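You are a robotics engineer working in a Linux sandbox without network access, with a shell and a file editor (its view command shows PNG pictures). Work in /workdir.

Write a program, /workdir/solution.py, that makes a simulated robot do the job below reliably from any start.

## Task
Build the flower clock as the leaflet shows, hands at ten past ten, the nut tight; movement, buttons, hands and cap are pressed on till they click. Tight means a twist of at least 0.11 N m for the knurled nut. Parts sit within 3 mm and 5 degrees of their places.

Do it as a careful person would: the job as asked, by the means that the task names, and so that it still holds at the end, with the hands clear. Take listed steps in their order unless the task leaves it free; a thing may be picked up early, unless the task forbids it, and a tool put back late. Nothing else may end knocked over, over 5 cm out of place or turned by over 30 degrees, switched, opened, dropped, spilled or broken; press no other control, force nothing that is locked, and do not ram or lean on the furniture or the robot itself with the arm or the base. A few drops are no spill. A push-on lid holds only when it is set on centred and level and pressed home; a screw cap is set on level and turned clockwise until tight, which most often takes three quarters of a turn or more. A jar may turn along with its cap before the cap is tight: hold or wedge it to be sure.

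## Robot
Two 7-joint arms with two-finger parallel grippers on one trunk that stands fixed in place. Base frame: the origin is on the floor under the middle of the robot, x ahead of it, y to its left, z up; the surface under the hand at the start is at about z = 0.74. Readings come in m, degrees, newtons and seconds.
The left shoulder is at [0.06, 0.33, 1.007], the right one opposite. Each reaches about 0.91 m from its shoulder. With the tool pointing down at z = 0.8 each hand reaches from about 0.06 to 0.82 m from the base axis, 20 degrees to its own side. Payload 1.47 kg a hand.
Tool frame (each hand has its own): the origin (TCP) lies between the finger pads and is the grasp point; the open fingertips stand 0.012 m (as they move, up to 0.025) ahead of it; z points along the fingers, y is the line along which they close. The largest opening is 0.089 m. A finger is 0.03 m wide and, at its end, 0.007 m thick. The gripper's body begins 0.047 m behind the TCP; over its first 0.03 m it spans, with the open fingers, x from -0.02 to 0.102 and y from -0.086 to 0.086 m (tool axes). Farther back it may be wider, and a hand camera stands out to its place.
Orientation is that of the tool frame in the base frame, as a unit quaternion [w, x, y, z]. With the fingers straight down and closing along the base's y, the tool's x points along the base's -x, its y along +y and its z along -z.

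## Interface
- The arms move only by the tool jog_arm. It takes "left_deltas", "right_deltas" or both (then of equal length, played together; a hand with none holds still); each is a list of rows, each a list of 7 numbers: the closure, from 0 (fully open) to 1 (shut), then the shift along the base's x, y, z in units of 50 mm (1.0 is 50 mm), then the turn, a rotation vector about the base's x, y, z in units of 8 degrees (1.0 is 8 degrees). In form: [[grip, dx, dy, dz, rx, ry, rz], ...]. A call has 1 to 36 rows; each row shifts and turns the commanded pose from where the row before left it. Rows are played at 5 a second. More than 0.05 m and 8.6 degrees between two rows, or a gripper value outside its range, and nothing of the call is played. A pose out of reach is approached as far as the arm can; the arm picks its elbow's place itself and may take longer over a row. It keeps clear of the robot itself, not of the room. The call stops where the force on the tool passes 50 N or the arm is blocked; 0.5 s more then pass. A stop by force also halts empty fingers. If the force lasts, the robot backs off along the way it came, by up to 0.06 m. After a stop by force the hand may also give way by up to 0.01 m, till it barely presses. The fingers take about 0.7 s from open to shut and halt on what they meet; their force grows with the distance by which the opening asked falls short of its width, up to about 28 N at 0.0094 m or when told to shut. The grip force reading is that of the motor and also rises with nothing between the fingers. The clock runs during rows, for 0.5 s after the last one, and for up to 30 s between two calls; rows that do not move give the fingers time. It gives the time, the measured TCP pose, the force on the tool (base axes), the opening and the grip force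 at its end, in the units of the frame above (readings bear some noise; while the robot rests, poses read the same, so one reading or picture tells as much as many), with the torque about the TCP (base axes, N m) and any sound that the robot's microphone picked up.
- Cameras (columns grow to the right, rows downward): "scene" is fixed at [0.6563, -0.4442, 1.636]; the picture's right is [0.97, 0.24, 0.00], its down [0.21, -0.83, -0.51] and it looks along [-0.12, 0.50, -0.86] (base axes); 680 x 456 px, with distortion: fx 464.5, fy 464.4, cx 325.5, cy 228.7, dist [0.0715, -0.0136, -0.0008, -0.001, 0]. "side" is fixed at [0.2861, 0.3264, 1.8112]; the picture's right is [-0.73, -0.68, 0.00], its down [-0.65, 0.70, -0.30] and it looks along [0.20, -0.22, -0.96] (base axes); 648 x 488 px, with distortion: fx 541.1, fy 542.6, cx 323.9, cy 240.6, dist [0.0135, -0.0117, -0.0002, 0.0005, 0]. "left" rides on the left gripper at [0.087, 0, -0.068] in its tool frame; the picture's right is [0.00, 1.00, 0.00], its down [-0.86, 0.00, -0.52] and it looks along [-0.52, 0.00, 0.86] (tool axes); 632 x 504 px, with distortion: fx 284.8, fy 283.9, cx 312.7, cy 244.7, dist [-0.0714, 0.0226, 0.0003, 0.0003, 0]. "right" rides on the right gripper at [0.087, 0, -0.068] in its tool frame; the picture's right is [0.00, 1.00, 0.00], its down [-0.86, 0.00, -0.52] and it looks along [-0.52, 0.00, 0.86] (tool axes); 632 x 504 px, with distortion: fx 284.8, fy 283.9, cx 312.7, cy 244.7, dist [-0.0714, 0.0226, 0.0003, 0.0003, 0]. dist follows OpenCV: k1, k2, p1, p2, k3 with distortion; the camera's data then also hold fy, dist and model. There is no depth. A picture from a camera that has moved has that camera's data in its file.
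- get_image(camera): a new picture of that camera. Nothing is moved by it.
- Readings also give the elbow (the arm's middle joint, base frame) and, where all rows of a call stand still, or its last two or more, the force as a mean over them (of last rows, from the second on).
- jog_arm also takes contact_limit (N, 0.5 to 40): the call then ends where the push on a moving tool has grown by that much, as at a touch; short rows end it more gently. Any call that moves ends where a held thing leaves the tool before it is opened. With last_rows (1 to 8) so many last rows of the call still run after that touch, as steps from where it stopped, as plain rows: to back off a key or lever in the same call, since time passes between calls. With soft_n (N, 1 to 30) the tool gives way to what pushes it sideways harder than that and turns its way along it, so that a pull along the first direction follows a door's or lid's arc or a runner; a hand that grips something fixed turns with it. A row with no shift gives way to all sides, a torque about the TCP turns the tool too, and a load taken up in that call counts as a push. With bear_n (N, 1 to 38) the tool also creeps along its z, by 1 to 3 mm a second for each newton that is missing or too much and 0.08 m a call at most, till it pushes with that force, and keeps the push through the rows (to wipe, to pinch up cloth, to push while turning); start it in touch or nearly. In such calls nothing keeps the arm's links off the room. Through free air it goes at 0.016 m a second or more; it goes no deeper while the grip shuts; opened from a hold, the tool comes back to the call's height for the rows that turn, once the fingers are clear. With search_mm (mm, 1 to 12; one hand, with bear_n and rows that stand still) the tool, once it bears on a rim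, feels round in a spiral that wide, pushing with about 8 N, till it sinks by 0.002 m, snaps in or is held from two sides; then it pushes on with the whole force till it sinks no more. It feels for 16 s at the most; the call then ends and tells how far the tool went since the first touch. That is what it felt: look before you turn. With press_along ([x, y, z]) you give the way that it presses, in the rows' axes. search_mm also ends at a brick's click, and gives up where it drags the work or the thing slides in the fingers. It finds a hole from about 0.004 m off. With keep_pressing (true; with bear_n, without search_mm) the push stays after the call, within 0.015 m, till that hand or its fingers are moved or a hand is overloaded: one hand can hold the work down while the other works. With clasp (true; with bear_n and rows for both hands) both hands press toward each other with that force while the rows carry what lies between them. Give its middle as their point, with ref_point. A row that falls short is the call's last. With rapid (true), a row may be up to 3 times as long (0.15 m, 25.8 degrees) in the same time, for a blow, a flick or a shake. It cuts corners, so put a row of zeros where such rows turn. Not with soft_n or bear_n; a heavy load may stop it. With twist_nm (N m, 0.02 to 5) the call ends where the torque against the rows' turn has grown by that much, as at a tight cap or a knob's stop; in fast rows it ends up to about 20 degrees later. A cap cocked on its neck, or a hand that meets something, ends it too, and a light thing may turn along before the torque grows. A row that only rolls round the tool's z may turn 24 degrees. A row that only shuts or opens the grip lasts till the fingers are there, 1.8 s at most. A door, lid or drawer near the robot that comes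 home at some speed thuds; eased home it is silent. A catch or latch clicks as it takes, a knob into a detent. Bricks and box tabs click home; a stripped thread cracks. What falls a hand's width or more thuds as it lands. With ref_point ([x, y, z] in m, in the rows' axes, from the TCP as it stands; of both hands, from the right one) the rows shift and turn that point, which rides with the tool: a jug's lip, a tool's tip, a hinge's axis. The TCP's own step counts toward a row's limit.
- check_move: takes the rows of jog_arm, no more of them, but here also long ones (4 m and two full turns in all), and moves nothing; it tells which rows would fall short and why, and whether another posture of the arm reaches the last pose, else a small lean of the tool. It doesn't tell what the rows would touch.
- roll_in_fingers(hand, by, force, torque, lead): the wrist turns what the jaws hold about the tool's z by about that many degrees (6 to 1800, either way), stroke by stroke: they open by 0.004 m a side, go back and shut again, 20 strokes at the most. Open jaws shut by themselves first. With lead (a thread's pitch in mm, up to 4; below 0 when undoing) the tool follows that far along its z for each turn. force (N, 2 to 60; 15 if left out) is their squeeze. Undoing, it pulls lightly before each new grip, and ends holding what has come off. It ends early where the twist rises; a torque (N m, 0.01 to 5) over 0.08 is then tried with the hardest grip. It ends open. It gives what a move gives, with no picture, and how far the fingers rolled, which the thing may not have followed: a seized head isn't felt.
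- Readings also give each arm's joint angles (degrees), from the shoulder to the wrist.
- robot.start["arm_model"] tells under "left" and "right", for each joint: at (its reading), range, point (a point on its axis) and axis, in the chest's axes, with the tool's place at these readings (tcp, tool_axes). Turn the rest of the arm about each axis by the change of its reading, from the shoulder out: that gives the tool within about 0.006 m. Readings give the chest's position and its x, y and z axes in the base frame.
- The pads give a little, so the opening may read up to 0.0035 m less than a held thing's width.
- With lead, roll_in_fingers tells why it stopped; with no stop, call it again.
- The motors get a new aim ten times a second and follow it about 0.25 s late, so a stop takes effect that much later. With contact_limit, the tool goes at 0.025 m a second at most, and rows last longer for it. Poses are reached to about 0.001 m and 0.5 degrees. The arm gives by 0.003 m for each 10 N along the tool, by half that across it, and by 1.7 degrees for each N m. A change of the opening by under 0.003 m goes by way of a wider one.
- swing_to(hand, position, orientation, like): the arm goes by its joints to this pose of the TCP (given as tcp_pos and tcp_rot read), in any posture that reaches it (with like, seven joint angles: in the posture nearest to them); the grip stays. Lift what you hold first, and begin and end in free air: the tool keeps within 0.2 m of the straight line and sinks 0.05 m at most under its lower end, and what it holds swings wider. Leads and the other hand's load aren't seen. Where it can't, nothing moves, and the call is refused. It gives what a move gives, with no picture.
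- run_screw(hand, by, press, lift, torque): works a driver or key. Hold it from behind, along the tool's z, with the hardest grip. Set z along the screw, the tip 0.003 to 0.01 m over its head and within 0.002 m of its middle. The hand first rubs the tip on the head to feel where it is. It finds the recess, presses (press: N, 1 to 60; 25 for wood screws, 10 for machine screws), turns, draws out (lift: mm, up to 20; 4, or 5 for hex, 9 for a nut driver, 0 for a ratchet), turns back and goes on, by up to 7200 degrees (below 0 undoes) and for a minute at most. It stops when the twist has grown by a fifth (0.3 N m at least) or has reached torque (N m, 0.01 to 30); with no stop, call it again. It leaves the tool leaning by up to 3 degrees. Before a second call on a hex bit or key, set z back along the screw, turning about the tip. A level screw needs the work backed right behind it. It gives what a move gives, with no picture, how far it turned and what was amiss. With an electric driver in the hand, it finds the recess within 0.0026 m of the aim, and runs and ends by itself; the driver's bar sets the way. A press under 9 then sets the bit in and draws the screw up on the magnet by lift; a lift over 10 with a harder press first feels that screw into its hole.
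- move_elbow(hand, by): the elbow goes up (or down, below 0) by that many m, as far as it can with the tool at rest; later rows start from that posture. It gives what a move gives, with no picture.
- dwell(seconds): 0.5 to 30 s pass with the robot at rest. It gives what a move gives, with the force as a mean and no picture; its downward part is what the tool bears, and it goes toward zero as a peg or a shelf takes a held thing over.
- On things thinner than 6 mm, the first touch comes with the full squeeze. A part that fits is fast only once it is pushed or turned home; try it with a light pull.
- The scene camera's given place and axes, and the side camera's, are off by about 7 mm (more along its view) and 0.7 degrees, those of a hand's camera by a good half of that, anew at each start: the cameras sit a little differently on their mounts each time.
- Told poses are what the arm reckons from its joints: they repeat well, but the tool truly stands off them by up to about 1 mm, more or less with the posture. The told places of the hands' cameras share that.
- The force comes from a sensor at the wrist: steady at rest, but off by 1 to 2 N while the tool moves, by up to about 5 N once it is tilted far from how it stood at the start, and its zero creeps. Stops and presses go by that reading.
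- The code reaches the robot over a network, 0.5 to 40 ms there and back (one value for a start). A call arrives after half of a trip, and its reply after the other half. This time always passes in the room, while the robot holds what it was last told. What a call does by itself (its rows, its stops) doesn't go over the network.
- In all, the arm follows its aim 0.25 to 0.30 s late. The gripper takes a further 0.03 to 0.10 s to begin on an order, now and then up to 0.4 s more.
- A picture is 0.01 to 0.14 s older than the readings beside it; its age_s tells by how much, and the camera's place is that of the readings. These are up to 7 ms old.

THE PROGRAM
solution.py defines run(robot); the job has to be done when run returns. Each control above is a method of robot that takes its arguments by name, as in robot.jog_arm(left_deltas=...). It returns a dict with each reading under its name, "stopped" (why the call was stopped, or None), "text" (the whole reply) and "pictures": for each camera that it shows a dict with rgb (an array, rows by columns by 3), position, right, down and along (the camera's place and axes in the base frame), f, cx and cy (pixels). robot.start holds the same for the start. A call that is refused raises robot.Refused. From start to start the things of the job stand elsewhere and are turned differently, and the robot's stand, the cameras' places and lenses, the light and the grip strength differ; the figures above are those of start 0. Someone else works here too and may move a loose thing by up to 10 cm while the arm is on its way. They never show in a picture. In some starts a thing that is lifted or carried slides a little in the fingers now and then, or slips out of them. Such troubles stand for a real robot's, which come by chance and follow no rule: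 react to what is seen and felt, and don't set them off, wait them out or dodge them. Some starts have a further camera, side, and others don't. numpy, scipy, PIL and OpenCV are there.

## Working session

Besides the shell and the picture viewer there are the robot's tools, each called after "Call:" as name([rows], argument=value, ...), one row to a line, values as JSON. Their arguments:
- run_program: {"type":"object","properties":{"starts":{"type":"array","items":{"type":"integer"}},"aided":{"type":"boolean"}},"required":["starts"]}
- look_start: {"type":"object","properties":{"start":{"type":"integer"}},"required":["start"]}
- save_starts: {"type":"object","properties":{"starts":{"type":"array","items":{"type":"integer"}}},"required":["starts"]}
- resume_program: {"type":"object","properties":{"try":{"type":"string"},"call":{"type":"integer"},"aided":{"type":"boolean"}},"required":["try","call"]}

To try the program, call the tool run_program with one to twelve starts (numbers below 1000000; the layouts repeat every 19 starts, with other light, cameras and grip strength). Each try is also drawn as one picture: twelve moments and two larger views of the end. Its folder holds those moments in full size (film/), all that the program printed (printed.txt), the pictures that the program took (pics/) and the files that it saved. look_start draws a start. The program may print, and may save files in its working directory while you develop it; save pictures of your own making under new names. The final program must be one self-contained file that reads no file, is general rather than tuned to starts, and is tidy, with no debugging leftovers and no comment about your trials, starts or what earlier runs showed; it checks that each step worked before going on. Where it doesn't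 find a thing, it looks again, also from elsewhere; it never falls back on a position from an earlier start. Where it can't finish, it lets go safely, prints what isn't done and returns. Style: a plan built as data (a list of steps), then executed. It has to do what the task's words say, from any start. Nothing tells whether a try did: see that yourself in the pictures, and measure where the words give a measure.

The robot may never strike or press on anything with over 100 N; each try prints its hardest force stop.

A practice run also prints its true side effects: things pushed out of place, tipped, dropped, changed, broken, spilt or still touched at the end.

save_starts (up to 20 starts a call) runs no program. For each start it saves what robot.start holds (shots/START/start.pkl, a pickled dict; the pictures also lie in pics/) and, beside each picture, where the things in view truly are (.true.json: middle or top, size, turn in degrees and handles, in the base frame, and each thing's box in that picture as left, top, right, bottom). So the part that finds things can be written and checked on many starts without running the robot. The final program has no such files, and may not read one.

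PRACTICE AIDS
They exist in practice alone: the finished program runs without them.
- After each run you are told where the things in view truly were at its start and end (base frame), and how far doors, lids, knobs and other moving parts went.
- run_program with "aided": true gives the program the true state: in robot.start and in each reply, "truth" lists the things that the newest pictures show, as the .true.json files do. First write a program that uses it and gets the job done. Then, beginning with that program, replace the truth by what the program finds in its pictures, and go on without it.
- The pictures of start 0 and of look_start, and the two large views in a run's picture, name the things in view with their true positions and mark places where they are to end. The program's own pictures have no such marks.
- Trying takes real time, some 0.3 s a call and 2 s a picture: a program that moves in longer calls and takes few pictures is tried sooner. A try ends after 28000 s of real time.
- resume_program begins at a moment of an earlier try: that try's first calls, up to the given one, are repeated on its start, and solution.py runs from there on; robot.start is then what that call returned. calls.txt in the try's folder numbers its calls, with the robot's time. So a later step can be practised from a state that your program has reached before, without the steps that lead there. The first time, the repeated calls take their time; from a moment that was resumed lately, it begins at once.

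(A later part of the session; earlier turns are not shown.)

Call:
run_program(starts=[8,9,10,12,13,14,15,27,28,31,32,33], aided=true)

```text
start 8: the program ran to its end; ended at 874 s after 543 calls; force stops 0; side effects: none; picture: runs/032_start8/film.png
truly, at the start (base frame, m): rubber washer middle [0.482, 0.165, 0.758], turned -90.0 degrees; brass washer middle [0.542, 0.165, 0.758], turned -90.0 degrees; clock dial middle [0.602, 0.32, 0.774], turned -55.0 degrees; clock movement middle [0.663, -0.116, 0.774], turned 113.0 degrees; knurled nut middle [0.602, 0.165, 0.753], turned -90.0 degrees; purple flower button middle [0.473, 0.085, 0.754], turned -177.0 degrees; yellow flower button middle [0.454, -0.242, 0.754], turned 76.0 degrees; pink flower button middle [0.668, -0.387, 0.754], turned 155.0 degrees; blue flower button middle [0.412, 0.072, 0.745], turned -85.0 degrees; purple flower button middle [0.496, -0.357, 0.754], turned -99.0 degrees; yellow flower button middle [0.436, -0.295, 0.751], turned -166.0 degrees; pink flower button middle [0.611, -0.366, 0.754], turned 94.0 degrees; blue flower button middle [0.555, -0.233, 0.754], turned -72.0 degrees; purple flower button middle [0.42, -0.362, 0.745], turned 152.0 degrees; yellow flower button middle [0.418, -0.143, 0.745], turned 178.0 degrees; pink flower button middle [0.411, -0.056, 0.745], turned 109.0 degrees
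truly, at the end (base frame, m): rubber washer middle [0.587, 0.015, 0.774], turned -91.0 degrees; brass washer middle [0.587, 0.015, 0.782], turned -121.0 degrees; clock dial middle [0.586, 0.015, 0.777], turned -91.0 degrees; clock movement middle [0.593, 0.015, 0.782], turned -91.0 degrees; knurled nut middle [0.587, 0.015, 0.787], turned -90.0 degrees; purple flower button middle [0.549, -0.047, 0.786], turned 167.0 degrees; yellow flower button middle [0.648, -0.022, 0.786], turned 30.0 degrees; pink flower button middle [0.623, 0.077, 0.786], turned 138.0 degrees; blue flower button middle [0.524, 0.052, 0.786], turned -131.0 degrees; purple flower button middle [0.658, 0.014, 0.786], turned -99.0 degrees; yellow flower button middle [0.587, 0.087, 0.786], turned -165.0 degrees; pink flower button middle [0.514, 0.016, 0.786], turned 169.0 degrees; blue flower button middle [0.649, 0.05, 0.786], turned -133.0 degrees; purple flower button middle [0.551, 0.078, 0.786], turned 44.0 degrees; yellow flower button middle [0.523, -0.02, 0.786], turned 161.0 degrees; pink flower button middle [0.621, -0.048, 0.786], turned 138.0 degrees
inject 4 nut: the part slipped out of the fingers
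pink button at 6: the part slipped out of the fingers
cap: nothing was felt under the cap
The clock is built.
sim 874s real 1782s cpu 71s calls 543 pics 125 0:43 1:47 2:29 3:40 4:223 5:24 6:21 7:22 8:18 9:20 10:19 11:58 12:20 13:45 14:40 15:20 16:20 17:29 18:24 19:68

start 9: the program ran to its end; ended at 1134 s after 695 calls; force stops 0; side effects: clock cap is still touched; picture: runs/032_start9/film.png
truly, at the start (base frame, m): rubber washer middle [0.432, 0.315, 0.758], turned -90.0 degrees; brass washer middle [0.492, 0.315, 0.758], turned -90.0 degrees; clock dial middle [0.552, 0.47, 0.774], turned -55.0 degrees; clock movement middle [0.669, -0.035, 0.774], turned -103.0 degrees; knurled nut middle [0.415, 0.195, 0.753], turned 0.0 degrees; purple flower button middle [0.469, -0.256, 0.752], turned 9.0 degrees; yellow flower button middle [0.359, -0.266, 0.745], turned 74.0 degrees; pink flower button middle [0.615, 0.027, 0.754], turned 0.0 degrees; blue flower button middle [0.549, -0.01, 0.754], turned -58.0 degrees; purple flower button middle [0.642, -0.219, 0.754], turned 133.0 degrees; yellow flower button middle [0.587, -0.174, 0.754], turned -127.0 degrees; pink flower button middle [0.402, -0.135, 0.754], turned 6.0 degrees; blue flower button middle [0.414, 0.065, 0.754], turned 115.0 degrees; purple flower button middle [0.442, -0.202, 0.754], turned 53.0 degrees; yellow flower button middle [0.418, 0.133, 0.754], turned -148.0 degrees; pink flower button middle [0.758, -0.121, 0.745], turned -85.0 degrees
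truly, at the end (base frame, m): rubber washer middle [0.546, 0.169, 0.774], turned -91.0 degrees; brass washer middle [0.546, 0.169, 0.782], turned -91.0 degrees; clock dial middle [0.546, 0.169, 0.777], turned -91.0 degrees; clock movement middle [0.552, 0.169, 0.782], turned -91.0 degrees; knurled nut middle [0.546, 0.169, 0.787], turned 60.0 degrees; purple flower button middle [0.511, 0.232, 0.786], turned -36.0 degrees; yellow flower button middle [0.608, 0.132, 0.786], turned -31.0 degrees; pink flower button middle [0.583, 0.231, 0.786], turned -1.0 degrees; blue flower button middle [0.545, 0.097, 0.786], turned -44.0 degrees; purple flower button middle [0.618, 0.168, 0.786], turned -168.0 degrees; yellow flower button middle [0.483, 0.134, 0.786], turned -143.0 degrees; pink flower button middle [0.474, 0.17, 0.786], turned -9.0 degrees; blue flower button middle [0.484, 0.206, 0.786], turned 129.0 degrees; purple flower button middle [0.509, 0.107, 0.786], turned 22.0 degrees; yellow flower button middle [0.547, 0.241, 0.786], turned -44.0 degrees; pink flower button middle [0.581, 0.106, 0.786], turned -85.0 degrees
cap: the fingers did not close on the part
inject 19 cap: the part slipped out of the fingers
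cap: no cap was found
cap: no cap was found
cap: the arm fell short
cap: the arm fell short
cap: the arm fell short
cap: the arm fell short
the arm fell short
the arm fell short
the arm fell short
Not done: cap
sim 1134s real 2032s cpu 85s calls 695 pics 175 0:37 1:41 2:26 3:57 4:146 5:27 6:23 7:22 8:24 9:20 10:22 11:19 12:23 13:79 14:20 15:19 16:20 17:26 18:38 19:388!

start 10: the program ran to its end; ended at 903 s after 552 calls; force stops 0; side effects: none; picture: runs/032_start10/film.png
truly, at the start (base frame, m): rubber washer middle [0.432, 0.265, 0.758], turned -90.0 degrees; brass washer middle [0.492, 0.265, 0.758], turned -90.0 degrees; clock dial middle [0.552, 0.42, 0.774], turned -55.0 degrees; clock movement middle [0.619, -0.058, 0.774], turned 164.0 degrees; knurled nut middle [0.471, 0.339, 0.753], turned 173.0 degrees; purple flower button middle [0.439, -0.162, 0.754], turned 149.0 degrees; yellow flower button middle [0.379, 0.166, 0.745], turned 30.0 degrees; pink flower button middle [0.601, -0.241, 0.754], turned -68.0 degrees; blue flower button middle [0.43, 0.077, 0.754], turned -70.0 degrees; purple flower button middle [0.405, 0.0, 0.754], turned -27.0 degrees; yellow flower button middle [0.482, -0.017, 0.754], turned -168.0 degrees; pink flower button middle [0.729, -0.133, 0.745], turned -88.0 degrees; blue flower button middle [0.563, 0.013, 0.754], turned 5.0 degrees; purple flower button middle [0.401, -0.064, 0.754], turned 61.0 degrees; yellow flower button middle [0.747, -0.205, 0.745], turned 32.0 degrees; pink flower button middle [0.538, -0.175, 0.754], turned -170.0 degrees
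truly, at the end (base frame, m): rubber washer middle [0.534, 0.116, 0.774], turned -91.0 degrees; clock dial middle [0.533, 0.116, 0.777], turned -92.0 degrees; clock movement middle [0.54, 0.116, 0.782], turned -91.0 degrees; knurled nut middle [0.534, 0.116, 0.787], turned -32.0 degrees; purple flower button middle [0.605, 0.114, 0.786], turned 148.0 degrees; yellow flower button middle [0.535, 0.188, 0.786], turned 42.0 degrees; pink flower button middle [0.461, 0.118, 0.786], turned -114.0 degrees; blue flower button middle [0.472, 0.154, 0.786], turned -12.0 degrees; purple flower button middle [0.499, 0.18, 0.786], turned -28.0 degrees; yellow flower button middle [0.47, 0.082, 0.786], turned -170.0 degrees; pink flower button middle [0.568, 0.053, 0.786], turned -175.0 degrees; blue flower button middle [0.532, 0.044, 0.786], turned -26.0 degrees; purple flower button middle [0.496, 0.055, 0.786], turned -16.0 degrees; yellow flower button middle [0.595, 0.079, 0.786], turned 90.0 degrees; pink flower button middle [0.571, 0.178, 0.786], turned -171.0 degrees; blue flower button middle [0.597, 0.151, 0.786], turned -63.0 degrees
inject 0 movement: the part slipped out of the fingers
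inject 2 dial: the part slipped out of the fingers
inject 4 nut: the part slipped out of the fingers
The clock is built.
sim 903s real 1794s cpu 79s calls 552 pics 131 0:110 1:46 2:84 3:41 4:211 5:22 6:26 7:47 8:18 9:23 10:18 11:21 12:21 13:19 14:24 15:23 16:21 17:33 18:26 19:27

start 12: the program ran to its end; ended at 1154 s after 682 calls; force stops 0; side effects: none; picture: runs/032_start12/film.png
truly, at the start (base frame, m): rubber washer middle [0.432, 0.165, 0.758], turned -90.0 degrees; brass washer middle [0.492, 0.165, 0.758], turned -90.0 degrees; clock dial middle [0.552, 0.32, 0.774], turned -55.0 degrees; clock movement middle [0.664, -0.187, 0.774], turned -176.0 degrees; knurled nut middle [0.43, 0.085, 0.753], turned -79.0 degrees; purple flower button middle [0.583, -0.135, 0.754], turned -14.0 degrees; yellow flower button middle [0.463, -0.193, 0.754], turned -32.0 degrees; pink flower button middle [0.497, -0.244, 0.754], turned 113.0 degrees; blue flower button middle [0.391, -0.401, 0.752], turned 158.0 degrees; purple flower button middle [0.427, -0.003, 0.754], turned -166.0 degrees; yellow flower button middle [0.429, -0.073, 0.754], turned -24.0 degrees; pink flower button middle [0.556, -0.087, 0.754], turned 57.0 degrees; blue flower button middle [0.405, -0.177, 0.754], turned 102.0 degrees; purple flower button middle [0.36, -0.092, 0.745], turned 91.0 degrees; yellow flower button middle [0.669, -0.375, 0.754], turned 49.0 degrees; pink flower button middle [0.444, -0.305, 0.754], turned -79.0 degrees
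truly, at the end (base frame, m): rubber washer middle [0.539, 0.046, 0.774], turned -93.0 degrees; brass washer middle [0.539, 0.046, 0.782], turned -94.0 degrees; clock dial middle [0.539, 0.046, 0.777], turned -93.0 degrees; clock movement middle [0.545, 0.046, 0.782], turned -93.0 degrees; knurled nut middle [0.539, 0.046, 0.787], turned 45.0 degrees; purple flower button middle [0.499, -0.014, 0.786], turned -48.0 degrees; yellow flower button middle [0.474, 0.014, 0.786], turned -65.0 degrees; pink flower button middle [0.578, 0.106, 0.786], turned 80.0 degrees; blue flower button middle [0.603, 0.078, 0.786], turned 76.0 degrees; purple flower button middle [0.611, 0.041, 0.786], turned -170.0 degrees; yellow flower button middle [0.599, 0.006, 0.786], turned 18.0 degrees; pink flower button middle [0.571, -0.019, 0.786], turned -22.0 degrees; blue flower button middle [0.479, 0.085, 0.786], turned -156.0 degrees; purple flower button middle [0.507, 0.11, 0.786], turned 95.0 degrees; yellow flower button middle [0.543, 0.118, 0.786], turned 46.0 degrees; pink flower button middle [0.467, 0.05, 0.786], turned -112.0 degrees
inject 0 movement: the part slipped out of the fingers
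movement: the fingers did not close on the part
inject 2 dial: the part slipped out of the fingers
inject 17 hour hand: the part slipped out of the fingers
hour hand: no hour hand was found
hour hand: no hour hand was found
hour hand: no hour hand was found
Not done: hour hand, minute hand, cap
sim 1154s real 2080s cpu 85s calls 682 pics 185 0:128 1:42 2:32 3:40 4:168 5:20 6:20 7:43 8:20 9:20 10:21 11:20 12:31 13:43 14:23 15:31 16:47 17:361!

start 13: the program ran to its end; ended at 856 s after 529 calls; force stops 0; side effects: none; picture: runs/032_start13/film.png
truly, at the start (base frame, m): rubber washer middle [0.482, 0.165, 0.758], turned -90.0 degrees; brass washer middle [0.542, 0.165, 0.758], turned -90.0 degrees; clock dial middle [0.602, 0.32, 0.774], turned -55.0 degrees; clock movement middle [0.598, -0.153, 0.774], turned 14.0 degrees; knurled nut middle [0.602, 0.165, 0.753], turned -90.0 degrees; purple flower button middle [0.662, -0.354, 0.754], turned 92.0 degrees; yellow flower button middle [0.593, -0.303, 0.754], turned 157.0 degrees; pink flower button middle [0.483, -0.356, 0.754], turned -107.0 degrees; blue flower button middle [0.721, -0.092, 0.754], turned 4.0 degrees; purple flower button middle [0.482, -0.002, 0.754], turned 77.0 degrees; yellow flower button middle [0.518, -0.288, 0.754], turned -52.0 degrees; pink flower button middle [0.493, -0.213, 0.754], turned -104.0 degrees; blue flower button middle [0.595, -0.375, 0.754], turned -32.0 degrees; purple flower button middle [0.736, -0.177, 0.754], turned 35.0 degrees; yellow flower button middle [0.55, -0.396, 0.754], turned -170.0 degrees; pink flower button middle [0.463, -0.085, 0.754], turned -157.0 degrees
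truly, at the end (base frame, m): rubber washer middle [0.588, 0.019, 0.774], turned -91.0 degrees; brass washer middle [0.587, 0.019, 0.782], turned -93.0 degrees; clock dial middle [0.587, 0.019, 0.777], turned -92.0 degrees; clock movement middle [0.593, 0.019, 0.782], turned -92.0 degrees; knurled nut middle [0.587, 0.019, 0.787], turned -100.0 degrees; purple flower button middle [0.659, 0.016, 0.786], turned 89.0 degrees; yellow flower button middle [0.523, -0.014, 0.786], turned 139.0 degrees; pink flower button middle [0.625, 0.08, 0.786], turned -170.0 degrees; blue flower button middle [0.526, 0.057, 0.786], turned 40.0 degrees; purple flower button middle [0.553, 0.083, 0.786], turned 104.0 degrees; yellow flower button middle [0.647, -0.02, 0.786], turned -99.0 degrees; pink flower button middle [0.515, 0.022, 0.786], turned -152.0 degrees; blue flower button middle [0.651, 0.052, 0.786], turned -79.0 degrees; purple flower button middle [0.548, -0.042, 0.786], turned 32.0 degrees; yellow flower button middle [0.59, 0.091, 0.786], turned -172.0 degrees; pink flower button middle [0.62, -0.045, 0.786], turned -70.0 degrees
inject 0 movement: the part slipped out of the fingers
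inject 2 dial: the part slipped out of the fingers
inject 4 nut: the part slipped out of the fingers
blue button at 7: the blue button has slid in the fingers
inject 19 cap: the part slipped out of the fingers
The clock is built.
sim 856s real 1742s cpu 66s calls 529 pics 125 0:74 1:40 2:37 3:46 4:192 5:26 6:22 7:20 8:22 9:19 10:28 11:18 12:49 13:22 14:23 15:20 16:24 17:27 18:23 19:83

start 14: the program ran to its end; ended at 868 s after 556 calls; force stops 0; side effects: none; picture: runs/032_start14/film.png
truly, at the start (base frame, m): rubber washer middle [0.382, 0.165, 0.758], turned -90.0 degrees; brass washer middle [0.442, 0.165, 0.758], turned -90.0 degrees; clock dial middle [0.502, 0.32, 0.774], turned -55.0 degrees; clock movement middle [0.591, -0.192, 0.774], turned 17.0 degrees; knurled nut middle [0.502, 0.165, 0.753], turned -90.0 degrees; purple flower button middle [0.353, -0.016, 0.754], turned 164.0 degrees; yellow flower button middle [0.351, -0.094, 0.754], turned 31.0 degrees; pink flower button middle [0.329, -0.154, 0.745], turned -140.0 degrees; blue flower button middle [0.524, -0.32, 0.754], turned -91.0 degrees; purple flower button middle [0.517, -0.126, 0.754], turned -179.0 degrees; yellow flower button middle [0.429, -0.39, 0.754], turned 105.0 degrees; pink flower button middle [0.334, -0.28, 0.75], turned -84.0 degrees; blue flower button middle [0.452, -0.289, 0.754], turned -1.0 degrees; purple flower button middle [0.345, 0.113, 0.754], turned 124.0 degrees; yellow flower button middle [0.335, 0.049, 0.751], turned 77.0 degrees; pink flower button middle [0.591, -0.099, 0.754], turned -145.0 degrees
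truly, at the end (base frame, m): rubber washer middle [0.495, 0.022, 0.774], turned -91.0 degrees; clock dial middle [0.495, 0.022, 0.777], turned -91.0 degrees; clock movement middle [0.501, 0.022, 0.782], turned -91.0 degrees; knurled nut middle [0.495, 0.022, 0.787], turned -54.0 degrees; purple flower button middle [0.458, -0.039, 0.786], turned 148.0 degrees; yellow flower button middle [0.432, -0.013, 0.786], turned 30.0 degrees; pink flower button middle [0.53, -0.041, 0.786], turned -141.0 degrees; blue flower button middle [0.558, 0.057, 0.786], turned -18.0 degrees; purple flower button middle [0.46, 0.085, 0.786], turned 179.0 degrees; pink flower button middle [0.532, 0.084, 0.786], turned -93.0 degrees; blue flower button middle [0.494, -0.05, 0.786], turned -2.0 degrees; purple flower button middle [0.567, 0.021, 0.786], turned 138.0 degrees; yellow flower button middle [0.496, 0.094, 0.786], turned 73.0 degrees; pink flower button middle [0.423, 0.023, 0.786], turned 156.0 degrees; blue flower button middle [0.434, 0.059, 0.786], turned -156.0 degrees; hour hand middle [0.503, 0.035, 0.794], turned -91.0 degrees
purple button at 8: the part slipped out of the fingers
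inject 18 minute hand: the part slipped out of the fingers
inject 19 cap: the part slipped out of the fingers
The clock is built.
sim 868s real 1832s cpu 67s calls 556 pics 130 0:50 1:41 2:40 3:41 4:160 5:31 6:24 7:19 8:21 9:19 10:17 11:19 12:22 13:46 14:38 15:39 16:21 17:37 18:51 19:90

start 15: the program ran to its end; ended at 1329 s after 811 calls; force stops 0; side effects: none; picture: runs/032_start15/film.png
truly, at the start (base frame, m): rubber washer middle [0.382, 0.265, 0.758], turned -90.0 degrees; brass washer middle [0.442, 0.265, 0.758], turned -90.0 degrees; clock dial middle [0.502, 0.42, 0.774], turned -55.0 degrees; clock movement middle [0.531, -0.088, 0.774], turned 88.0 degrees; knurled nut middle [0.502, 0.265, 0.753], turned -90.0 degrees; purple flower button middle [0.744, -0.228, 0.745], turned 4.0 degrees; yellow flower button middle [0.313, -0.097, 0.745], turned 137.0 degrees; pink flower button middle [0.387, -0.256, 0.754], turned 36.0 degrees; blue flower button middle [0.311, 0.104, 0.745], turned -2.0 degrees; purple flower button middle [0.345, 0.035, 0.754], turned 162.0 degrees; yellow flower button middle [0.518, -0.299, 0.754], turned -54.0 degrees; pink flower button middle [0.472, -0.249, 0.754], turned -94.0 degrees; blue flower button middle [0.434, -0.037, 0.754], turned 53.0 degrees; purple flower button middle [0.368, -0.063, 0.754], turned 83.0 degrees; yellow flower button middle [0.638, 0.014, 0.754], turned 96.0 degrees; pink flower button middle [0.617, -0.115, 0.754], turned -73.0 degrees
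truly, at the end (base frame, m): rubber washer middle [0.496, 0.122, 0.774], turned -89.0 degrees; brass washer middle [0.496, 0.122, 0.782], turned -91.0 degrees; clock dial middle [0.496, 0.122, 0.777], turned -91.0 degrees; clock movement middle [0.501, 0.122, 0.782], turned -90.0 degrees; knurled nut middle [0.495, 0.122, 0.787], turned 39.0 degrees; purple flower button middle [0.461, 0.185, 0.786], turned -41.0 degrees; yellow flower button middle [0.497, 0.194, 0.786], turned 137.0 degrees; pink flower button middle [0.424, 0.123, 0.786], turned 5.0 degrees; blue flower button middle [0.434, 0.159, 0.786], turned 72.0 degrees; purple flower button middle [0.459, 0.06, 0.786], turned 161.0 degrees; yellow flower button middle [0.433, 0.087, 0.786], turned -69.0 degrees; pink flower button middle [0.533, 0.184, 0.786], turned -95.0 degrees; blue flower button middle [0.559, 0.157, 0.786], turned -23.0 degrees; purple flower button middle [0.568, 0.121, 0.786], turned 82.0 degrees; yellow flower button middle [0.558, 0.085, 0.786], turned 126.0 degrees; pink flower button middle [0.531, 0.059, 0.786], turned -44.0 degrees
inject 2 dial: the part slipped out of the fingers
inject 4 nut: the part slipped out of the fingers
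inject 19 cap: the part slipped out of the fingers
cap: the cap would not go on
cap: the cap would not go on
cap: the cap would not go on
cap: the cap would not go on
cap: the cap would not go on
cap: the cap would not go on
cap: the cap would not go on
Not done: cap
sim 1329s real 2827s cpu 76s calls 811 pics 161 0:40 1:41 2:26 3:40 4:184 5:20 6:22 7:24 8:21 9:21 10:21 11:20 12:18 13:24 14:25 15:24 16:26 17:38 18:35 19:608!

start 27: the program ran to its end; ended at 930 s after 572 calls; force stops 0; side effects: none; picture: runs/032_start27/film.png
truly, at the start (base frame, m): rubber washer middle [0.482, 0.165, 0.758], turned -90.0 degrees; brass washer middle [0.542, 0.165, 0.758], turned -90.0 degrees; clock dial middle [0.602, 0.32, 0.774], turned -55.0 degrees; clock movement middle [0.663, -0.116, 0.774], turned 113.0 degrees; knurled nut middle [0.602, 0.165, 0.753], turned -90.0 degrees; purple flower button middle [0.473, 0.085, 0.754], turned -177.0 degrees; yellow flower button middle [0.454, -0.242, 0.754], turned 76.0 degrees; pink flower button middle [0.668, -0.387, 0.754], turned 155.0 degrees; blue flower button middle [0.412, 0.072, 0.745], turned -85.0 degrees; purple flower button middle [0.496, -0.357, 0.754], turned -99.0 degrees; yellow flower button middle [0.436, -0.295, 0.751], turned -166.0 degrees; pink flower button middle [0.611, -0.366, 0.754], turned 94.0 degrees; blue flower button middle [0.555, -0.233, 0.754], turned -72.0 degrees; purple flower button middle [0.42, -0.362, 0.745], turned 152.0 degrees; yellow flower button middle [0.418, -0.143, 0.745], turned 178.0 degrees; pink flower button middle [0.411, -0.056, 0.745], turned 109.0 degrees
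truly, at the end (base frame, m): clock dial middle [0.586, 0.017, 0.777], turned -91.0 degrees; clock movement middle [0.593, 0.017, 0.782], turned -91.0 degrees; knurled nut middle [0.587, 0.017, 0.787], turned -44.0 degrees; purple flower button middle [0.549, -0.045, 0.786], turned 167.0 degrees; yellow flower button middle [0.523, -0.018, 0.786], turned 60.0 degrees; pink flower button middle [0.514, 0.018, 0.786], turned 109.0 degrees; blue flower button middle [0.585, -0.055, 0.786], turned -86.0 degrees; purple flower button middle [0.658, 0.015, 0.786], turned -100.0 degrees; yellow flower button middle [0.588, 0.089, 0.786], turned -167.0 degrees; pink flower button middle [0.624, 0.078, 0.786], turned 78.0 degrees; blue flower button middle [0.525, 0.054, 0.786], turned 32.0 degrees; purple flower button middle [0.552, 0.08, 0.786], turned -132.0 degrees; yellow flower button middle [0.648, -0.021, 0.786], turned -139.0 degrees; pink flower button middle [0.621, -0.047, 0.786], turned 108.0 degrees; blue flower button middle [0.65, 0.051, 0.786], turned -138.0 degrees; hour hand middle [0.595, 0.03, 0.794], turned -92.0 degrees
inject 2 dial: the part slipped out of the fingers
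purple button at 8: the purple button at 8 would not go on
purple button at 8: the fingers did not close on the part
The clock is built.
sim 930s real 1897s cpu 80s calls 572 pics 128 0:39 1:46 2:84 3:42 4:148 5:24 6:20 7:20 8:20 9:18 10:20 11:21 12:30 13:179 14:38 15:22 16:26 17:29 18:26 19:37

start 28: the program ran to its end; ended at 869 s after 528 calls; force stops 0; side effects: none; picture: runs/032_start28/film.png
truly, at the start (base frame, m): rubber washer middle [0.432, 0.315, 0.758], turned -90.0 degrees; brass washer middle [0.492, 0.315, 0.758], turned -90.0 degrees; clock dial middle [0.552, 0.47, 0.774], turned -55.0 degrees; clock movement middle [0.669, -0.035, 0.774], turned -103.0 degrees; knurled nut middle [0.415, 0.195, 0.753], turned 0.0 degrees; purple flower button middle [0.469, -0.256, 0.752], turned 9.0 degrees; yellow flower button middle [0.359, -0.265, 0.745], turned 74.0 degrees; pink flower button middle [0.615, 0.027, 0.754], turned 0.0 degrees; blue flower button middle [0.549, -0.01, 0.754], turned -58.0 degrees; purple flower button middle [0.642, -0.219, 0.754], turned 133.0 degrees; yellow flower button middle [0.587, -0.174, 0.754], turned -127.0 degrees; pink flower button middle [0.402, -0.135, 0.754], turned 6.0 degrees; blue flower button middle [0.414, 0.065, 0.754], turned 115.0 degrees; purple flower button middle [0.442, -0.202, 0.754], turned 53.0 degrees; yellow flower button middle [0.418, 0.133, 0.754], turned -148.0 degrees; pink flower button middle [0.758, -0.12, 0.745], turned -85.0 degrees
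truly, at the end (base frame, m): rubber washer middle [0.538, 0.169, 0.774], turned -92.0 degrees; brass washer middle [0.538, 0.169, 0.782], turned -92.0 degrees; clock dial middle [0.538, 0.169, 0.777], turned -92.0 degrees; clock movement middle [0.544, 0.169, 0.782], turned -92.0 degrees; knurled nut middle [0.538, 0.169, 0.787], turned 58.0 degrees; purple flower button middle [0.503, 0.232, 0.786], turned 6.0 degrees; yellow flower button middle [0.599, 0.131, 0.786], turned -3.0 degrees; pink flower button middle [0.466, 0.171, 0.786], turned -2.0 degrees; blue flower button middle [0.536, 0.097, 0.786], turned -59.0 degrees; purple flower button middle [0.5, 0.107, 0.786], turned 136.0 degrees; yellow flower button middle [0.474, 0.134, 0.786], turned -68.0 degrees; pink flower button middle [0.575, 0.23, 0.786], turned 109.0 degrees; blue flower button middle [0.601, 0.203, 0.786], turned 83.0 degrees; purple flower button middle [0.609, 0.167, 0.786], turned 51.0 degrees; yellow flower button middle [0.539, 0.241, 0.786], turned -135.0 degrees; pink flower button middle [0.572, 0.105, 0.786], turned -72.0 degrees
movement: the part slipped out of the fingers
purple button at 12: the part slipped out of the fingers
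purple button at 8: the purple button has slid in the fingers
minute hand: the part slipped out of the fingers
The clock is built.
sim 869s real 1671s cpu 75s calls 528 pics 130 0:85 1:41 2:26 3:40 4:148 5:62 6:22 7:27 8:20 9:21 10:20 11:22 12:24 13:66 14:18 15:22 16:19 17:26 18:76 19:38

start 31: the program ran to its end; ended at 785 s after 489 calls; force stops 0; side effects: none; picture: runs/032_start31/film.png
truly, at the start (base frame, m): rubber washer middle [0.432, 0.165, 0.758], turned -90.0 degrees; brass washer middle [0.492, 0.165, 0.758], turned -90.0 degrees; clock dial middle [0.552, 0.32, 0.774], turned -55.0 degrees; clock movement middle [0.664, -0.187, 0.774], turned -176.0 degrees; knurled nut middle [0.43, 0.085, 0.753], turned -79.0 degrees; purple flower button middle [0.583, -0.135, 0.754], turned -14.0 degrees; yellow flower button middle [0.463, -0.193, 0.754], turned -32.0 degrees; pink flower button middle [0.497, -0.244, 0.754], turned 113.0 degrees; blue flower button middle [0.391, -0.401, 0.752], turned 158.0 degrees; purple flower button middle [0.427, -0.003, 0.754], turned -166.0 degrees; yellow flower button middle [0.429, -0.073, 0.754], turned -24.0 degrees; pink flower button middle [0.556, -0.087, 0.754], turned 57.0 degrees; blue flower button middle [0.405, -0.177, 0.754], turned 102.0 degrees; purple flower button middle [0.36, -0.092, 0.745], turned 91.0 degrees; yellow flower button middle [0.669, -0.375, 0.754], turned 49.0 degrees; pink flower button middle [0.444, -0.305, 0.754], turned -79.0 degrees
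truly, at the end (base frame, m): rubber washer middle [0.548, 0.023, 0.774], turned -90.0 degrees; brass washer middle [0.548, 0.023, 0.782], turned -90.0 degrees; clock dial middle [0.548, 0.023, 0.777], turned -90.0 degrees; clock movement middle [0.553, 0.023, 0.782], turned -91.0 degrees; knurled nut middle [0.547, 0.023, 0.787], turned -33.0 degrees; purple flower button middle [0.513, 0.086, 0.786], turned 91.0 degrees; yellow flower button middle [0.486, -0.012, 0.786], turned -33.0 degrees; pink flower button middle [0.585, 0.085, 0.786], turned 113.0 degrees; blue flower button middle [0.611, 0.059, 0.786], turned 80.0 degrees; purple flower button middle [0.62, 0.023, 0.786], turned -166.0 degrees; yellow flower button middle [0.61, -0.013, 0.786], turned 6.0 degrees; pink flower button middle [0.584, -0.039, 0.786], turned 56.0 degrees; blue flower button middle [0.548, -0.049, 0.786], turned 42.0 degrees; purple flower button middle [0.512, -0.039, 0.786], turned -120.0 degrees; yellow flower button middle [0.549, 0.095, 0.786], turned 33.0 degrees; pink flower button middle [0.476, 0.024, 0.786], turned -94.0 degrees
inject 0 movement: the part slipped out of the fingers
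The clock is built.
sim 785s real 1693s cpu 62s calls 489 pics 108 0:74 1:51 2:24 3:39 4:156 5:18 6:19 7:20 8:20 9:24 10:23 11:19 12:22 13:29 14:26 15:20 16:42 17:25 18:25 19:64

start 32: the program ran to its end; ended at 1787 s after 1180 calls; force stops 0; side effects: none; picture: runs/032_start32/film.png
truly, at the start (base frame, m): rubber washer middle [0.482, 0.165, 0.758], turned -90.0 degrees; brass washer middle [0.542, 0.165, 0.758], turned -90.0 degrees; clock dial middle [0.602, 0.32, 0.774], turned -55.0 degrees; clock movement middle [0.598, -0.153, 0.774], turned 14.0 degrees; knurled nut middle [0.602, 0.165, 0.753], turned -90.0 degrees; purple flower button middle [0.662, -0.354, 0.754], turned 92.0 degrees; yellow flower button middle [0.593, -0.303, 0.754], turned 157.0 degrees; pink flower button middle [0.483, -0.356, 0.754], turned -107.0 degrees; blue flower button middle [0.721, -0.092, 0.754], turned 4.0 degrees; purple flower button middle [0.482, -0.002, 0.754], turned 77.0 degrees; yellow flower button middle [0.518, -0.288, 0.754], turned -52.0 degrees; pink flower button middle [0.493, -0.213, 0.754], turned -104.0 degrees; blue flower button middle [0.595, -0.375, 0.754], turned -32.0 degrees; purple flower button middle [0.736, -0.177, 0.754], turned 35.0 degrees; yellow flower button middle [0.55, -0.396, 0.754], turned -170.0 degrees; pink flower button middle [0.463, -0.085, 0.754], turned -157.0 degrees
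truly, at the end (base frame, m): brass washer middle [0.533, -0.111, 0.75], turned 117.0 degrees; clock dial middle [0.583, 0.043, 0.777], turned -104.0 degrees; clock movement middle [0.589, 0.041, 0.782], turned -103.0 degrees; knurled nut middle [0.533, -0.111, 0.755], turned -63.0 degrees; purple flower button middle [0.663, -0.353, 0.754], turned 91.0 degrees; yellow flower button middle [0.594, -0.302, 0.754], turned 156.0 degrees; pink flower button middle [0.484, -0.355, 0.754], turned -107.0 degrees; blue flower button middle [0.722, -0.091, 0.754], turned 4.0 degrees; purple flower button middle [0.483, -0.001, 0.754], turned 77.0 degrees; yellow flower button middle [0.519, -0.287, 0.754], turned -52.0 degrees; pink flower button middle [0.494, -0.212, 0.754], turned -104.0 degrees; blue flower button middle [0.596, -0.374, 0.754], turned -32.0 degrees; purple flower button middle [0.737, -0.176, 0.754], turned 34.0 degrees; yellow flower button middle [0.551, -0.395, 0.754], turned -170.0 degrees; pink flower button middle [0.464, -0.084, 0.754], turned -157.0 degrees; blue flower button middle [0.4, -0.414, 0.745], turned 64.0 degrees
inject 2 dial: the part slipped out of the fingers
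inject 4 nut: the part slipped out of the fingers
nut: the nut did not come tight
nut: nothing was felt under the nut
nut: the nut did not come tight
nut: nothing was felt under the nut
nut: the nut did not come tight
nut: nothing was felt under the nut
nut: nothing was felt under the nut
Not done: nut, purple button at 12, yellow button at 1, pink button at 2, blue button at 3, purple button at 4, yellow button at 5, pink button at 6, blue button at 7, purple button at 8, yellow button at 9, pink button at 10, blue button at 11, hour hand, minute hand, cap
sim 1787s real 8739s cpu 66s calls 1180 pics 120 0:40 1:40 2:35 3:44 4:1575!

start 33: the program ran to its end; ended at 1253 s after 798 calls; force stops 0; side effects: none; picture: runs/032_start33/film.png
truly, at the start (base frame, m): rubber washer middle [0.382, 0.165, 0.758], turned -90.0 degrees; brass washer middle [0.442, 0.165, 0.758], turned -90.0 degrees; clock dial middle [0.502, 0.32, 0.774], turned -55.0 degrees; clock movement middle [0.591, -0.192, 0.774], turned 17.0 degrees; knurled nut middle [0.502, 0.165, 0.753], turned -90.0 degrees; purple flower button middle [0.353, -0.016, 0.754], turned 164.0 degrees; yellow flower button middle [0.351, -0.094, 0.754], turned 31.0 degrees; pink flower button middle [0.329, -0.154, 0.745], turned -140.0 degrees; blue flower button middle [0.524, -0.32, 0.754], turned -91.0 degrees; purple flower button middle [0.517, -0.126, 0.754], turned -179.0 degrees; yellow flower button middle [0.429, -0.39, 0.754], turned 105.0 degrees; pink flower button middle [0.334, -0.28, 0.75], turned -84.0 degrees; blue flower button middle [0.452, -0.289, 0.754], turned -1.0 degrees; purple flower button middle [0.345, 0.113, 0.754], turned 124.0 degrees; yellow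 flower button middle [0.335, 0.049, 0.751], turned 77.0 degrees; pink flower button middle [0.591, -0.099, 0.754], turned -145.0 degrees
truly, at the end (base frame, m): rubber washer middle [0.493, 0.017, 0.774], turned -88.0 degrees; brass washer middle [0.493, 0.017, 0.782], turned -88.0 degrees; clock dial middle [0.493, 0.017, 0.777], turned -88.0 degrees; clock movement middle [0.499, 0.018, 0.782], turned -87.0 degrees; knurled nut middle [0.493, 0.017, 0.787], turned -43.0 degrees; purple flower button middle [0.454, 0.078, 0.786], turned -164.0 degrees; yellow flower button middle [0.557, -0.016, 0.786], turned 49.0 degrees; pink flower button middle [0.421, 0.014, 0.786], turned 178.0 degrees; blue flower button middle [0.496, -0.055, 0.786], turned -76.0 degrees; purple flower button middle [0.565, 0.02, 0.786], turned -177.0 degrees; yellow flower button middle [0.432, -0.021, 0.786], turned 108.0 degrees; pink flower button middle [0.526, 0.081, 0.786], turned -89.0 degrees; blue flower button middle [0.553, 0.056, 0.786], turned -43.0 degrees; purple flower button middle [0.459, -0.047, 0.786], turned 126.0 degrees; yellow flower button middle [0.49, 0.089, 0.786], turned 77.0 degrees; pink flower button middle [0.531, -0.043, 0.786], turned -128.0 degrees
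inject 17 hour hand: the part slipped out of the fingers
hour hand: the hour hand did not click
hour hand: the hour hand did not click
hour hand: the hour hand did not click
hour hand: the hour hand did not click
hour hand: the hour hand did not click
hour hand: the hour hand did not click
hour hand: the hour hand did not click
Not done: hour hand, minute hand, cap
sim 1253s real 2795s cpu 90s calls 798 pics 137 0:41 1:41 2:29 3:40 4:138 5:21 6:20 7:21 8:24 9:18 10:20 11:19 12:20 13:22 14:37 15:39 16:20 17:628!
```

```bash
cd /workdir; cat L; cat dv.py; grep -n -A60 "INJECT" runs/032_start9/log.txt | cut -c1-200 | head -70
```

```text
#!/bin/bash
# L run_start pattern [before] [after] [matches]: log excerpts
grep -v "get_image" runs/$1/log.txt | sed -E 's/stopped in row ([0-9]*) \([a-z]* hand\): /STOP\1 /; s/contact_limit/cl/; s/ [0-9]\.[0-9]s:/:/; s/the force on the tool changed.{0,3}//; s/ a0 / /; s/ Tz-?0\.0[01]? / /; s/ +/ /g; s/\{.cl.: ([0-9.]*)\}/cl\1/; s/, /,/g; s/(take|lower|go|let_go)\.//g' | grep -v -E "${X:-^$}" | grep -E -m${5:-1} -B${3:-5} -A${4:-5} "$2" | cut -c1-${W:-150}
"""dev: reload a look from a run"""
from lab import *
exec(open('/workdir/src/z_dev.py').read().split('_LOG = [None]')[0]+"\nclass Tap: pass\n")
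def look(run,call):
    b=loads(open(f'/workdir/runs/{run}/look{call}.z','rb').read())
    k=[int(l.split('#')[1]) for l in open(f'/workdir/runs/{run}/log.txt') if l.startswith(f'{call} ') and 'get_image' in l][0]
    f=sorted((x for x in glob.glob(f'/workdir/runs/{run}/pics/*.png') if '/000_' not in x),key=lambda x:int(x.split('/')[-1].split('_')[0]))
    f=f[k-1+len(f)-sum('get_image' in l for l in open(f'/workdir/runs/{run}/log.txt'))]
    j=json.load(open(f[:-4]+'.json')); j['rgb']=cv2.imread(f)[...,::-1]
    return b,HandView(j,b.arm.width,b.arm.correction)
def mm(p): return '(' + ' '.join(f'{x * 1000:.1f}' for x in p) + ')'
def ps(p): return f'{mm(p.p)} y{p.yaw:.1f} t{p.tilt:.1f}'
_look=look
def look(run,call):
    b,v=_look(run,call); sc=b.scene
    b.searches=b.set_downs=0
    if sc.clock is not None and b.fitted: sc.clock.kind=assembly(b.base,b.fitted)
    if sc.leaflet:
        x, y, _ = np.moveaxis(sc.leaflet.inverse()(GRID), -1, 0); depth, half_width, top = LEAFLET[3]
        sc.fixed = stamp((sc.leaflet.p[2] + np.maximum(1 - abs(x / depth - 1), 0) * top * (abs(y) < half_width)).astype(np.float32), map(sc.board, [MAT] + FIXTURES))
    return b,v
def crop(v,solids,at,r=60,size=300):
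    uv=v.project(at).astype(int); bx=[max(uv[0]-r,0),max(uv[1]-r,0),uv[0]+r,uv[1]+r]
    return cv2.resize(draw(v,solids,size,box=bx),(size,size))
def show(ims,n=5,f='v/a.png'):
    ims=list(ims); ims+=[ims[0]*0]*(-len(ims)%n if len(ims)>n else 0)
    cv2.imwrite('/workdir/'+f,np.vstack([np.hstack(ims[i:i+n]) for i in range(0,len(ims),n)])[...,::-1])
def refix(sc):
    x, y, _ = np.moveaxis(sc.leaflet.inverse()(GRID), -1, 0); depth, half_width, top = LEAFLET[3]
    sc.fixed = stamp((sc.leaflet.p[2] + np.maximum(1 - abs(x / depth - 1), 0) * top * (abs(y) < half_width)).astype(np.float32), map(sc.board, [MAT] + FIXTURES))
def step(run,n):
    b,_,_=loads(open(f'/workdir/runs/{run}/step{n}.z','rb').read()); return b
def raw(v,at,r=50,size=380):
    uv=v.project(np.asarray(at,float)); M=np.array([[size/(2*r),0,size/2-uv[0]*size/(2*r)],[0,size/(2*r),size/2-uv[1]*size/(2*r)]])
    return cv2.warpAffine(v.rgb,M,(size,size),flags=cv2.INTER_CUBIC)
760:   INJECT drop at row 9
761-466 773s l _br.bring.go.travel 11r d(-99.0 156.6 68.0) a2  -> (542.5 173.0 845.6) F[-0.4, -0.3, 0.0] Tz0.02 w28.5 g0.0 q0,-43  
762-467 774s l let_go.open_to 1r d(0.0 0.0 0.0) a0  -> (543.0 172.9 845.1) F[-0.6, -0.4, -0.1] Tz0.01 w36.3 g0.2 q0,-43  
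763-468 774s l let_go.go.travel 1r d(0.0 0.0 0.0) a0  -> (543.0 172.8 845.1) F[-0.4, -0.5, -0.1] Tz0.02 w36.3 g0.1 q0,-43  
764-469 777s l find_clock.look_from.go.travel 10r d(39.4 0.0 103.8) a76  -> (583.0 173.1 948.5) F[-0.6, -0.4, -0.4] Tz0.01 w88.8 g0.1 q9,-118  
765-470 l find_clock.look_from.look get_image #108
766-   see_clock 0.1s: True (543.8 172.1 781.3) y-1.5 t0.2 [sup 0.94 n1280 b-0.08]
767-471 781s l look_from.go.travel 17r d(-39.1 0.5 -107.0) a119  -> (544.2 172.7 841.4) F[-0.7, -0.5, -0.1] Tz0.02 w88.8 g0.0 q-6,-2  
768-472 l look_from.look get_image #109
769-473 782s l on_seat.go.travel 3r d(0.0 0.0 0.4) a0  -> (544.4 172.8 841.5) F[-0.6, -0.4, -0.1] Tz0.02 w88.8 g0.1 q-6,-2  
770-474 l on_seat.look get_image #110
771-   see_clock 0.1s: True (543.6 172.2 781.2) y-1.5 t0.1 [sup 0.84 n1685 b-0.14]
772-   seen_at 0.0s: cap (543.8 171.8 802.0) y-1.5 t0.1 s0.19 miss (0.2 -0.4 -1.2) y0.0 t0.0 [sup 0.51 n51 b-0.09]
773-   seen_at 0.0s: cap (543.5 172.0 808.2) y-1.5 t0.1 s0.04 miss (-0.1 -0.2 4.9) y-0.0 t0.0 [sup 0.17 n53 b0.07]
774-   seen_at 0.0s: cap (543.7 172.5 810.6) y-1.5 t0.1 s0.03 miss (0.1 0.3 7.4) y-0.0 t0.0 [sup 0.13 n54 b0.02]
775-   seen_at 0.0s: cap (543.6 172.5 816.3) y-1.5 t0.1 s0.04 miss (0.0 0.3 13.1) y0.0 t0.0 [sup 0.18 n57 b-0.12]
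776-   seen_at 0.0s: cap (543.7 171.8 818.1) y-1.5 t0.1 s0.08 miss (0.2 -0.4 14.9) y-0.0 t0.0 [sup 0.31 n58 b0.26]
777-   seen_at 0.0s: cap (543.7 172.3 823.3) y-1.5 t0.1 s0.08 miss (0.1 0.1 20.1) y0.0 t0.0 [sup 0.32 n60 b0.09]
778-475 786s l on_seat.go.travel 12r d(-0.6 0.6 0.2) a70  -> (543.6 173.4 841.7) F[-1.0, -0.4, 0.0] Tz0.01 w88.8 g0.1 q-15,65  
779-476 l on_seat.look get_image #111
780-   see_clock 0.1s: True (543.5 172.2 781.3) y-1.5 t0.1 [sup 0.86 n1652 b-0.10]
781-   seen_at 0.0s: cap (543.4 172.3 802.1) y-1.5 t0.1 s0.15 miss (-0.0 0.2 -1.2) y-0.0 t0.0 [sup 0.41 n51 b-0.01]
782-   seen_at 0.0s: cap (543.7 171.9 808.7) y-1.5 t0.1 s0.06 miss (0.3 -0.3 5.4) y0.0 t0.0 [sup 0.23 n53 b-0.08]
783-   seen_at 0.0s: cap (543.8 172.0 811.8) y-1.5 t0.1 s0.07 miss (0.3 -0.2 8.5) y0.0 t0.0 [sup 0.29 n55 b-0.08]
784-   seen_at 0.0s: cap (543.8 171.9 816.2) y-1.5 t0.1 s0.07 miss (0.3 -0.2 12.9) y0.0 t0.0 [sup 0.28 n57 b0.01]
785-   seen_at 0.0s: cap (544.0 172.0 818.5) y-1.5 t0.1 s0.07 miss (0.6 -0.1 15.1) y-0.0 t0.0 [sup 0.28 n58 b0.17]
786-   seen_at 0.0s: cap (543.7 172.1 822.7) y-1.5 t0.1 s0.06 miss (0.3 -0.1 19.3) y0.0 t0.0 [sup 0.23 n60 b-0.09]
787-477 788s l on_seat.go.travel 10r d(0.0 -0.0 -0.1) a70  -> (543.4 173.5 841.9) F[-0.3, -0.5, 0.2] Tz0.02 w88.8 g0.0 q-5,-1  
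788-478 l on_seat.look get_image #112
789-   see_clock 0.1s: True (543.6 171.9 781.2) y-1.5 t0.0 [sup 0.84 n1691 b-0.15]
790-   seen_at 0.0s: cap (543.6 171.5 801.7) y-1.5 t0.0 s0.17 miss (0.1 -0.4 -1.5) y-0.0 t0.0 [sup 0.45 n51 b-0.10]
791-   seen_at 0.0s: cap (543.4 171.8 808.1) y-1.5 t0.0 s0.04 miss (-0.2 -0.1 4.8) y0.0 t0.0 [sup 0.17 n53 b0.05]
792-   seen_at 0.0s: cap (543.7 172.2 810.5) y-1.5 t0.0 s0.03 miss (0.1 0.3 7.3) y0.0 t0.0 [sup 0.13 n54 b0.02]
793-   seen_at 0.0s: cap (543.6 171.9 816.0) y-1.5 t0.0 s0.05 miss (-0.0 0.0 12.7) y0.0 t0.0 [sup 0.21 n56 b0.01]
794-   seen_at 0.0s: cap (543.6 171.5 818.2) y-1.5 t0.0 s0.07 miss (0.1 -0.4 14.9) y0.0 t0.0 [sup 0.28 n58 b0.19]
795-   seen_at 0.0s: cap (543.7 172.1 823.5) y-1.5 t0.0 s0.09 miss (0.2 0.3 20.3) y0.0 t0.0 [sup 0.35 n60 b0.12]
796-   plan_grasp 0.1s: cap (573.0 123.2 786.1) y-49.1 t54.1 s0.90: None
797-479 793s l find.look_from.go.travel 17r d(39.0 -0.5 107.0) a119  -> (582.3 174.0 948.6) F[0.0, -0.3, 0.4] Tz0.02 w88.8 g0.2 q10,-119  
798-480 l take.find.look_from.look get_image #113
799-   plan_grasp 0.1s: cap (572.4 122.8 786.3) y-24.0 t49.9 s0.87: None
800-481 796s l use.park.swing.swing swing_to #113  -> (340.1 469.8 999.9) F[-0.3, -0.1, 0.1] Tz0.01 w88.8 g0.0 q0,-0  
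801-482 802s r find.look_from.go.travel 23r d(243.0 491.1 -51.0) a180  -> (581.4 20.6 948.7) F[-0.3, -0.1, -0.5] Tz-0.01 w88.8 g0.1 q23,-112  
802-483 r take.find.look_from.look get_image #114
803-   plan_grasp 1.6s: cap (578.2 126.8 781.3) y-0.0 t0.0 s0.87: None
804-484 806s r use.park.swing.swing swing_to #114  -> (339.3 -469.3 999.9) F[-0.8, -0.1, -0.3] Tz0.0 w88.8 g0.0 q0,-0  
805-485 810s l find.look_from.go.travel 14r d(342.4 -297.0 -51.0) a36  -> (682.7 173.1 949.1) F[-0.3, -0.2, 0.1] Tz0.04 w88.8 g0.2 q24,32  
806-486 l take.find.look_from.look get_image #115
807-   plan_grasp 0.1s: cap (565.4 117.7 784.6) y48.0 t25.9 s0.80: None
808-487 811s l use.park.swing.travel 3r d(-50.2 -0.0 0.0) a0  -> (632.1 173.0 949.3) F[-0.1, -0.1, 0.1] Tz0.03 w88.8 g0.1 q26,33  
809-488 813s l use.park.swing.swing swing_to #115  -> (340.2 470.2 1000.1) F[0.2, -0.2, -0.2] Tz0.02 w88.8 g0.1 q-0,0  
810-489 817s r find.look_from.go.travel 18r d(343.6 489.9 -51.3) a36  -> (683.7 20.7 948.8) F[-0.4, 0.0, 0.0] Tz-0.01 w88.8 g0.1 q31,54  
811-490 r take.find.look_from.look get_image #116
812-491 818s r use.park.swing.travel 3r d(-51.2 -0.0 0.0) a0  -> (633.0 20.1 949.3) F[-0.1, 0.3, 0.2] Tz-0.04 w88.8 g0.1 q34,60  
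813-492 820s r use.park.swing.swing swing_to #116  -> (339.4 -470.2 999.5) F[-0.5, -0.2, -0.3] Tz0.0 w88.8 g0.1 q-0,0  
814-493 826s l find.look_from.go.travel 23r d(52.3 -297.5 -51.3) a172  -> (393.0 173.2 949.3) F[-0.2, -0.6, 0.1] Tz0.01 w88.8 g0.0 q-2,-120  
815-494 l take.find.look_from.look get_image #117
816-495 828s l find.look_from.go.travel 8r d(189.7 149.8 -0.5) a25  -> (582.5 322.5 948.5) F[-0.4, -0.4, -0.1] Tz0.02 w88.8 g0.0 q-15,-122  
817-496 l take.find.look_from.look get_image #118
818-497 831s l use.park.swing.swing swing_to #118  -> (339.5 469.7 999.8) F[-0.5, -0.3, -0.4] Tz0.01 w88.8 g0.0 q-1,0  
819-498 837s r find.look_from.go.travel 25r d(53.3 490.8 -51.0) a193  -> (392.5 22.4 949.1) F[-0.5, -0.1, -0.2] Tz0.0 w88.8 g0.0 q16,-119  
820-499 r take.find.look_from.look get_image #119
```

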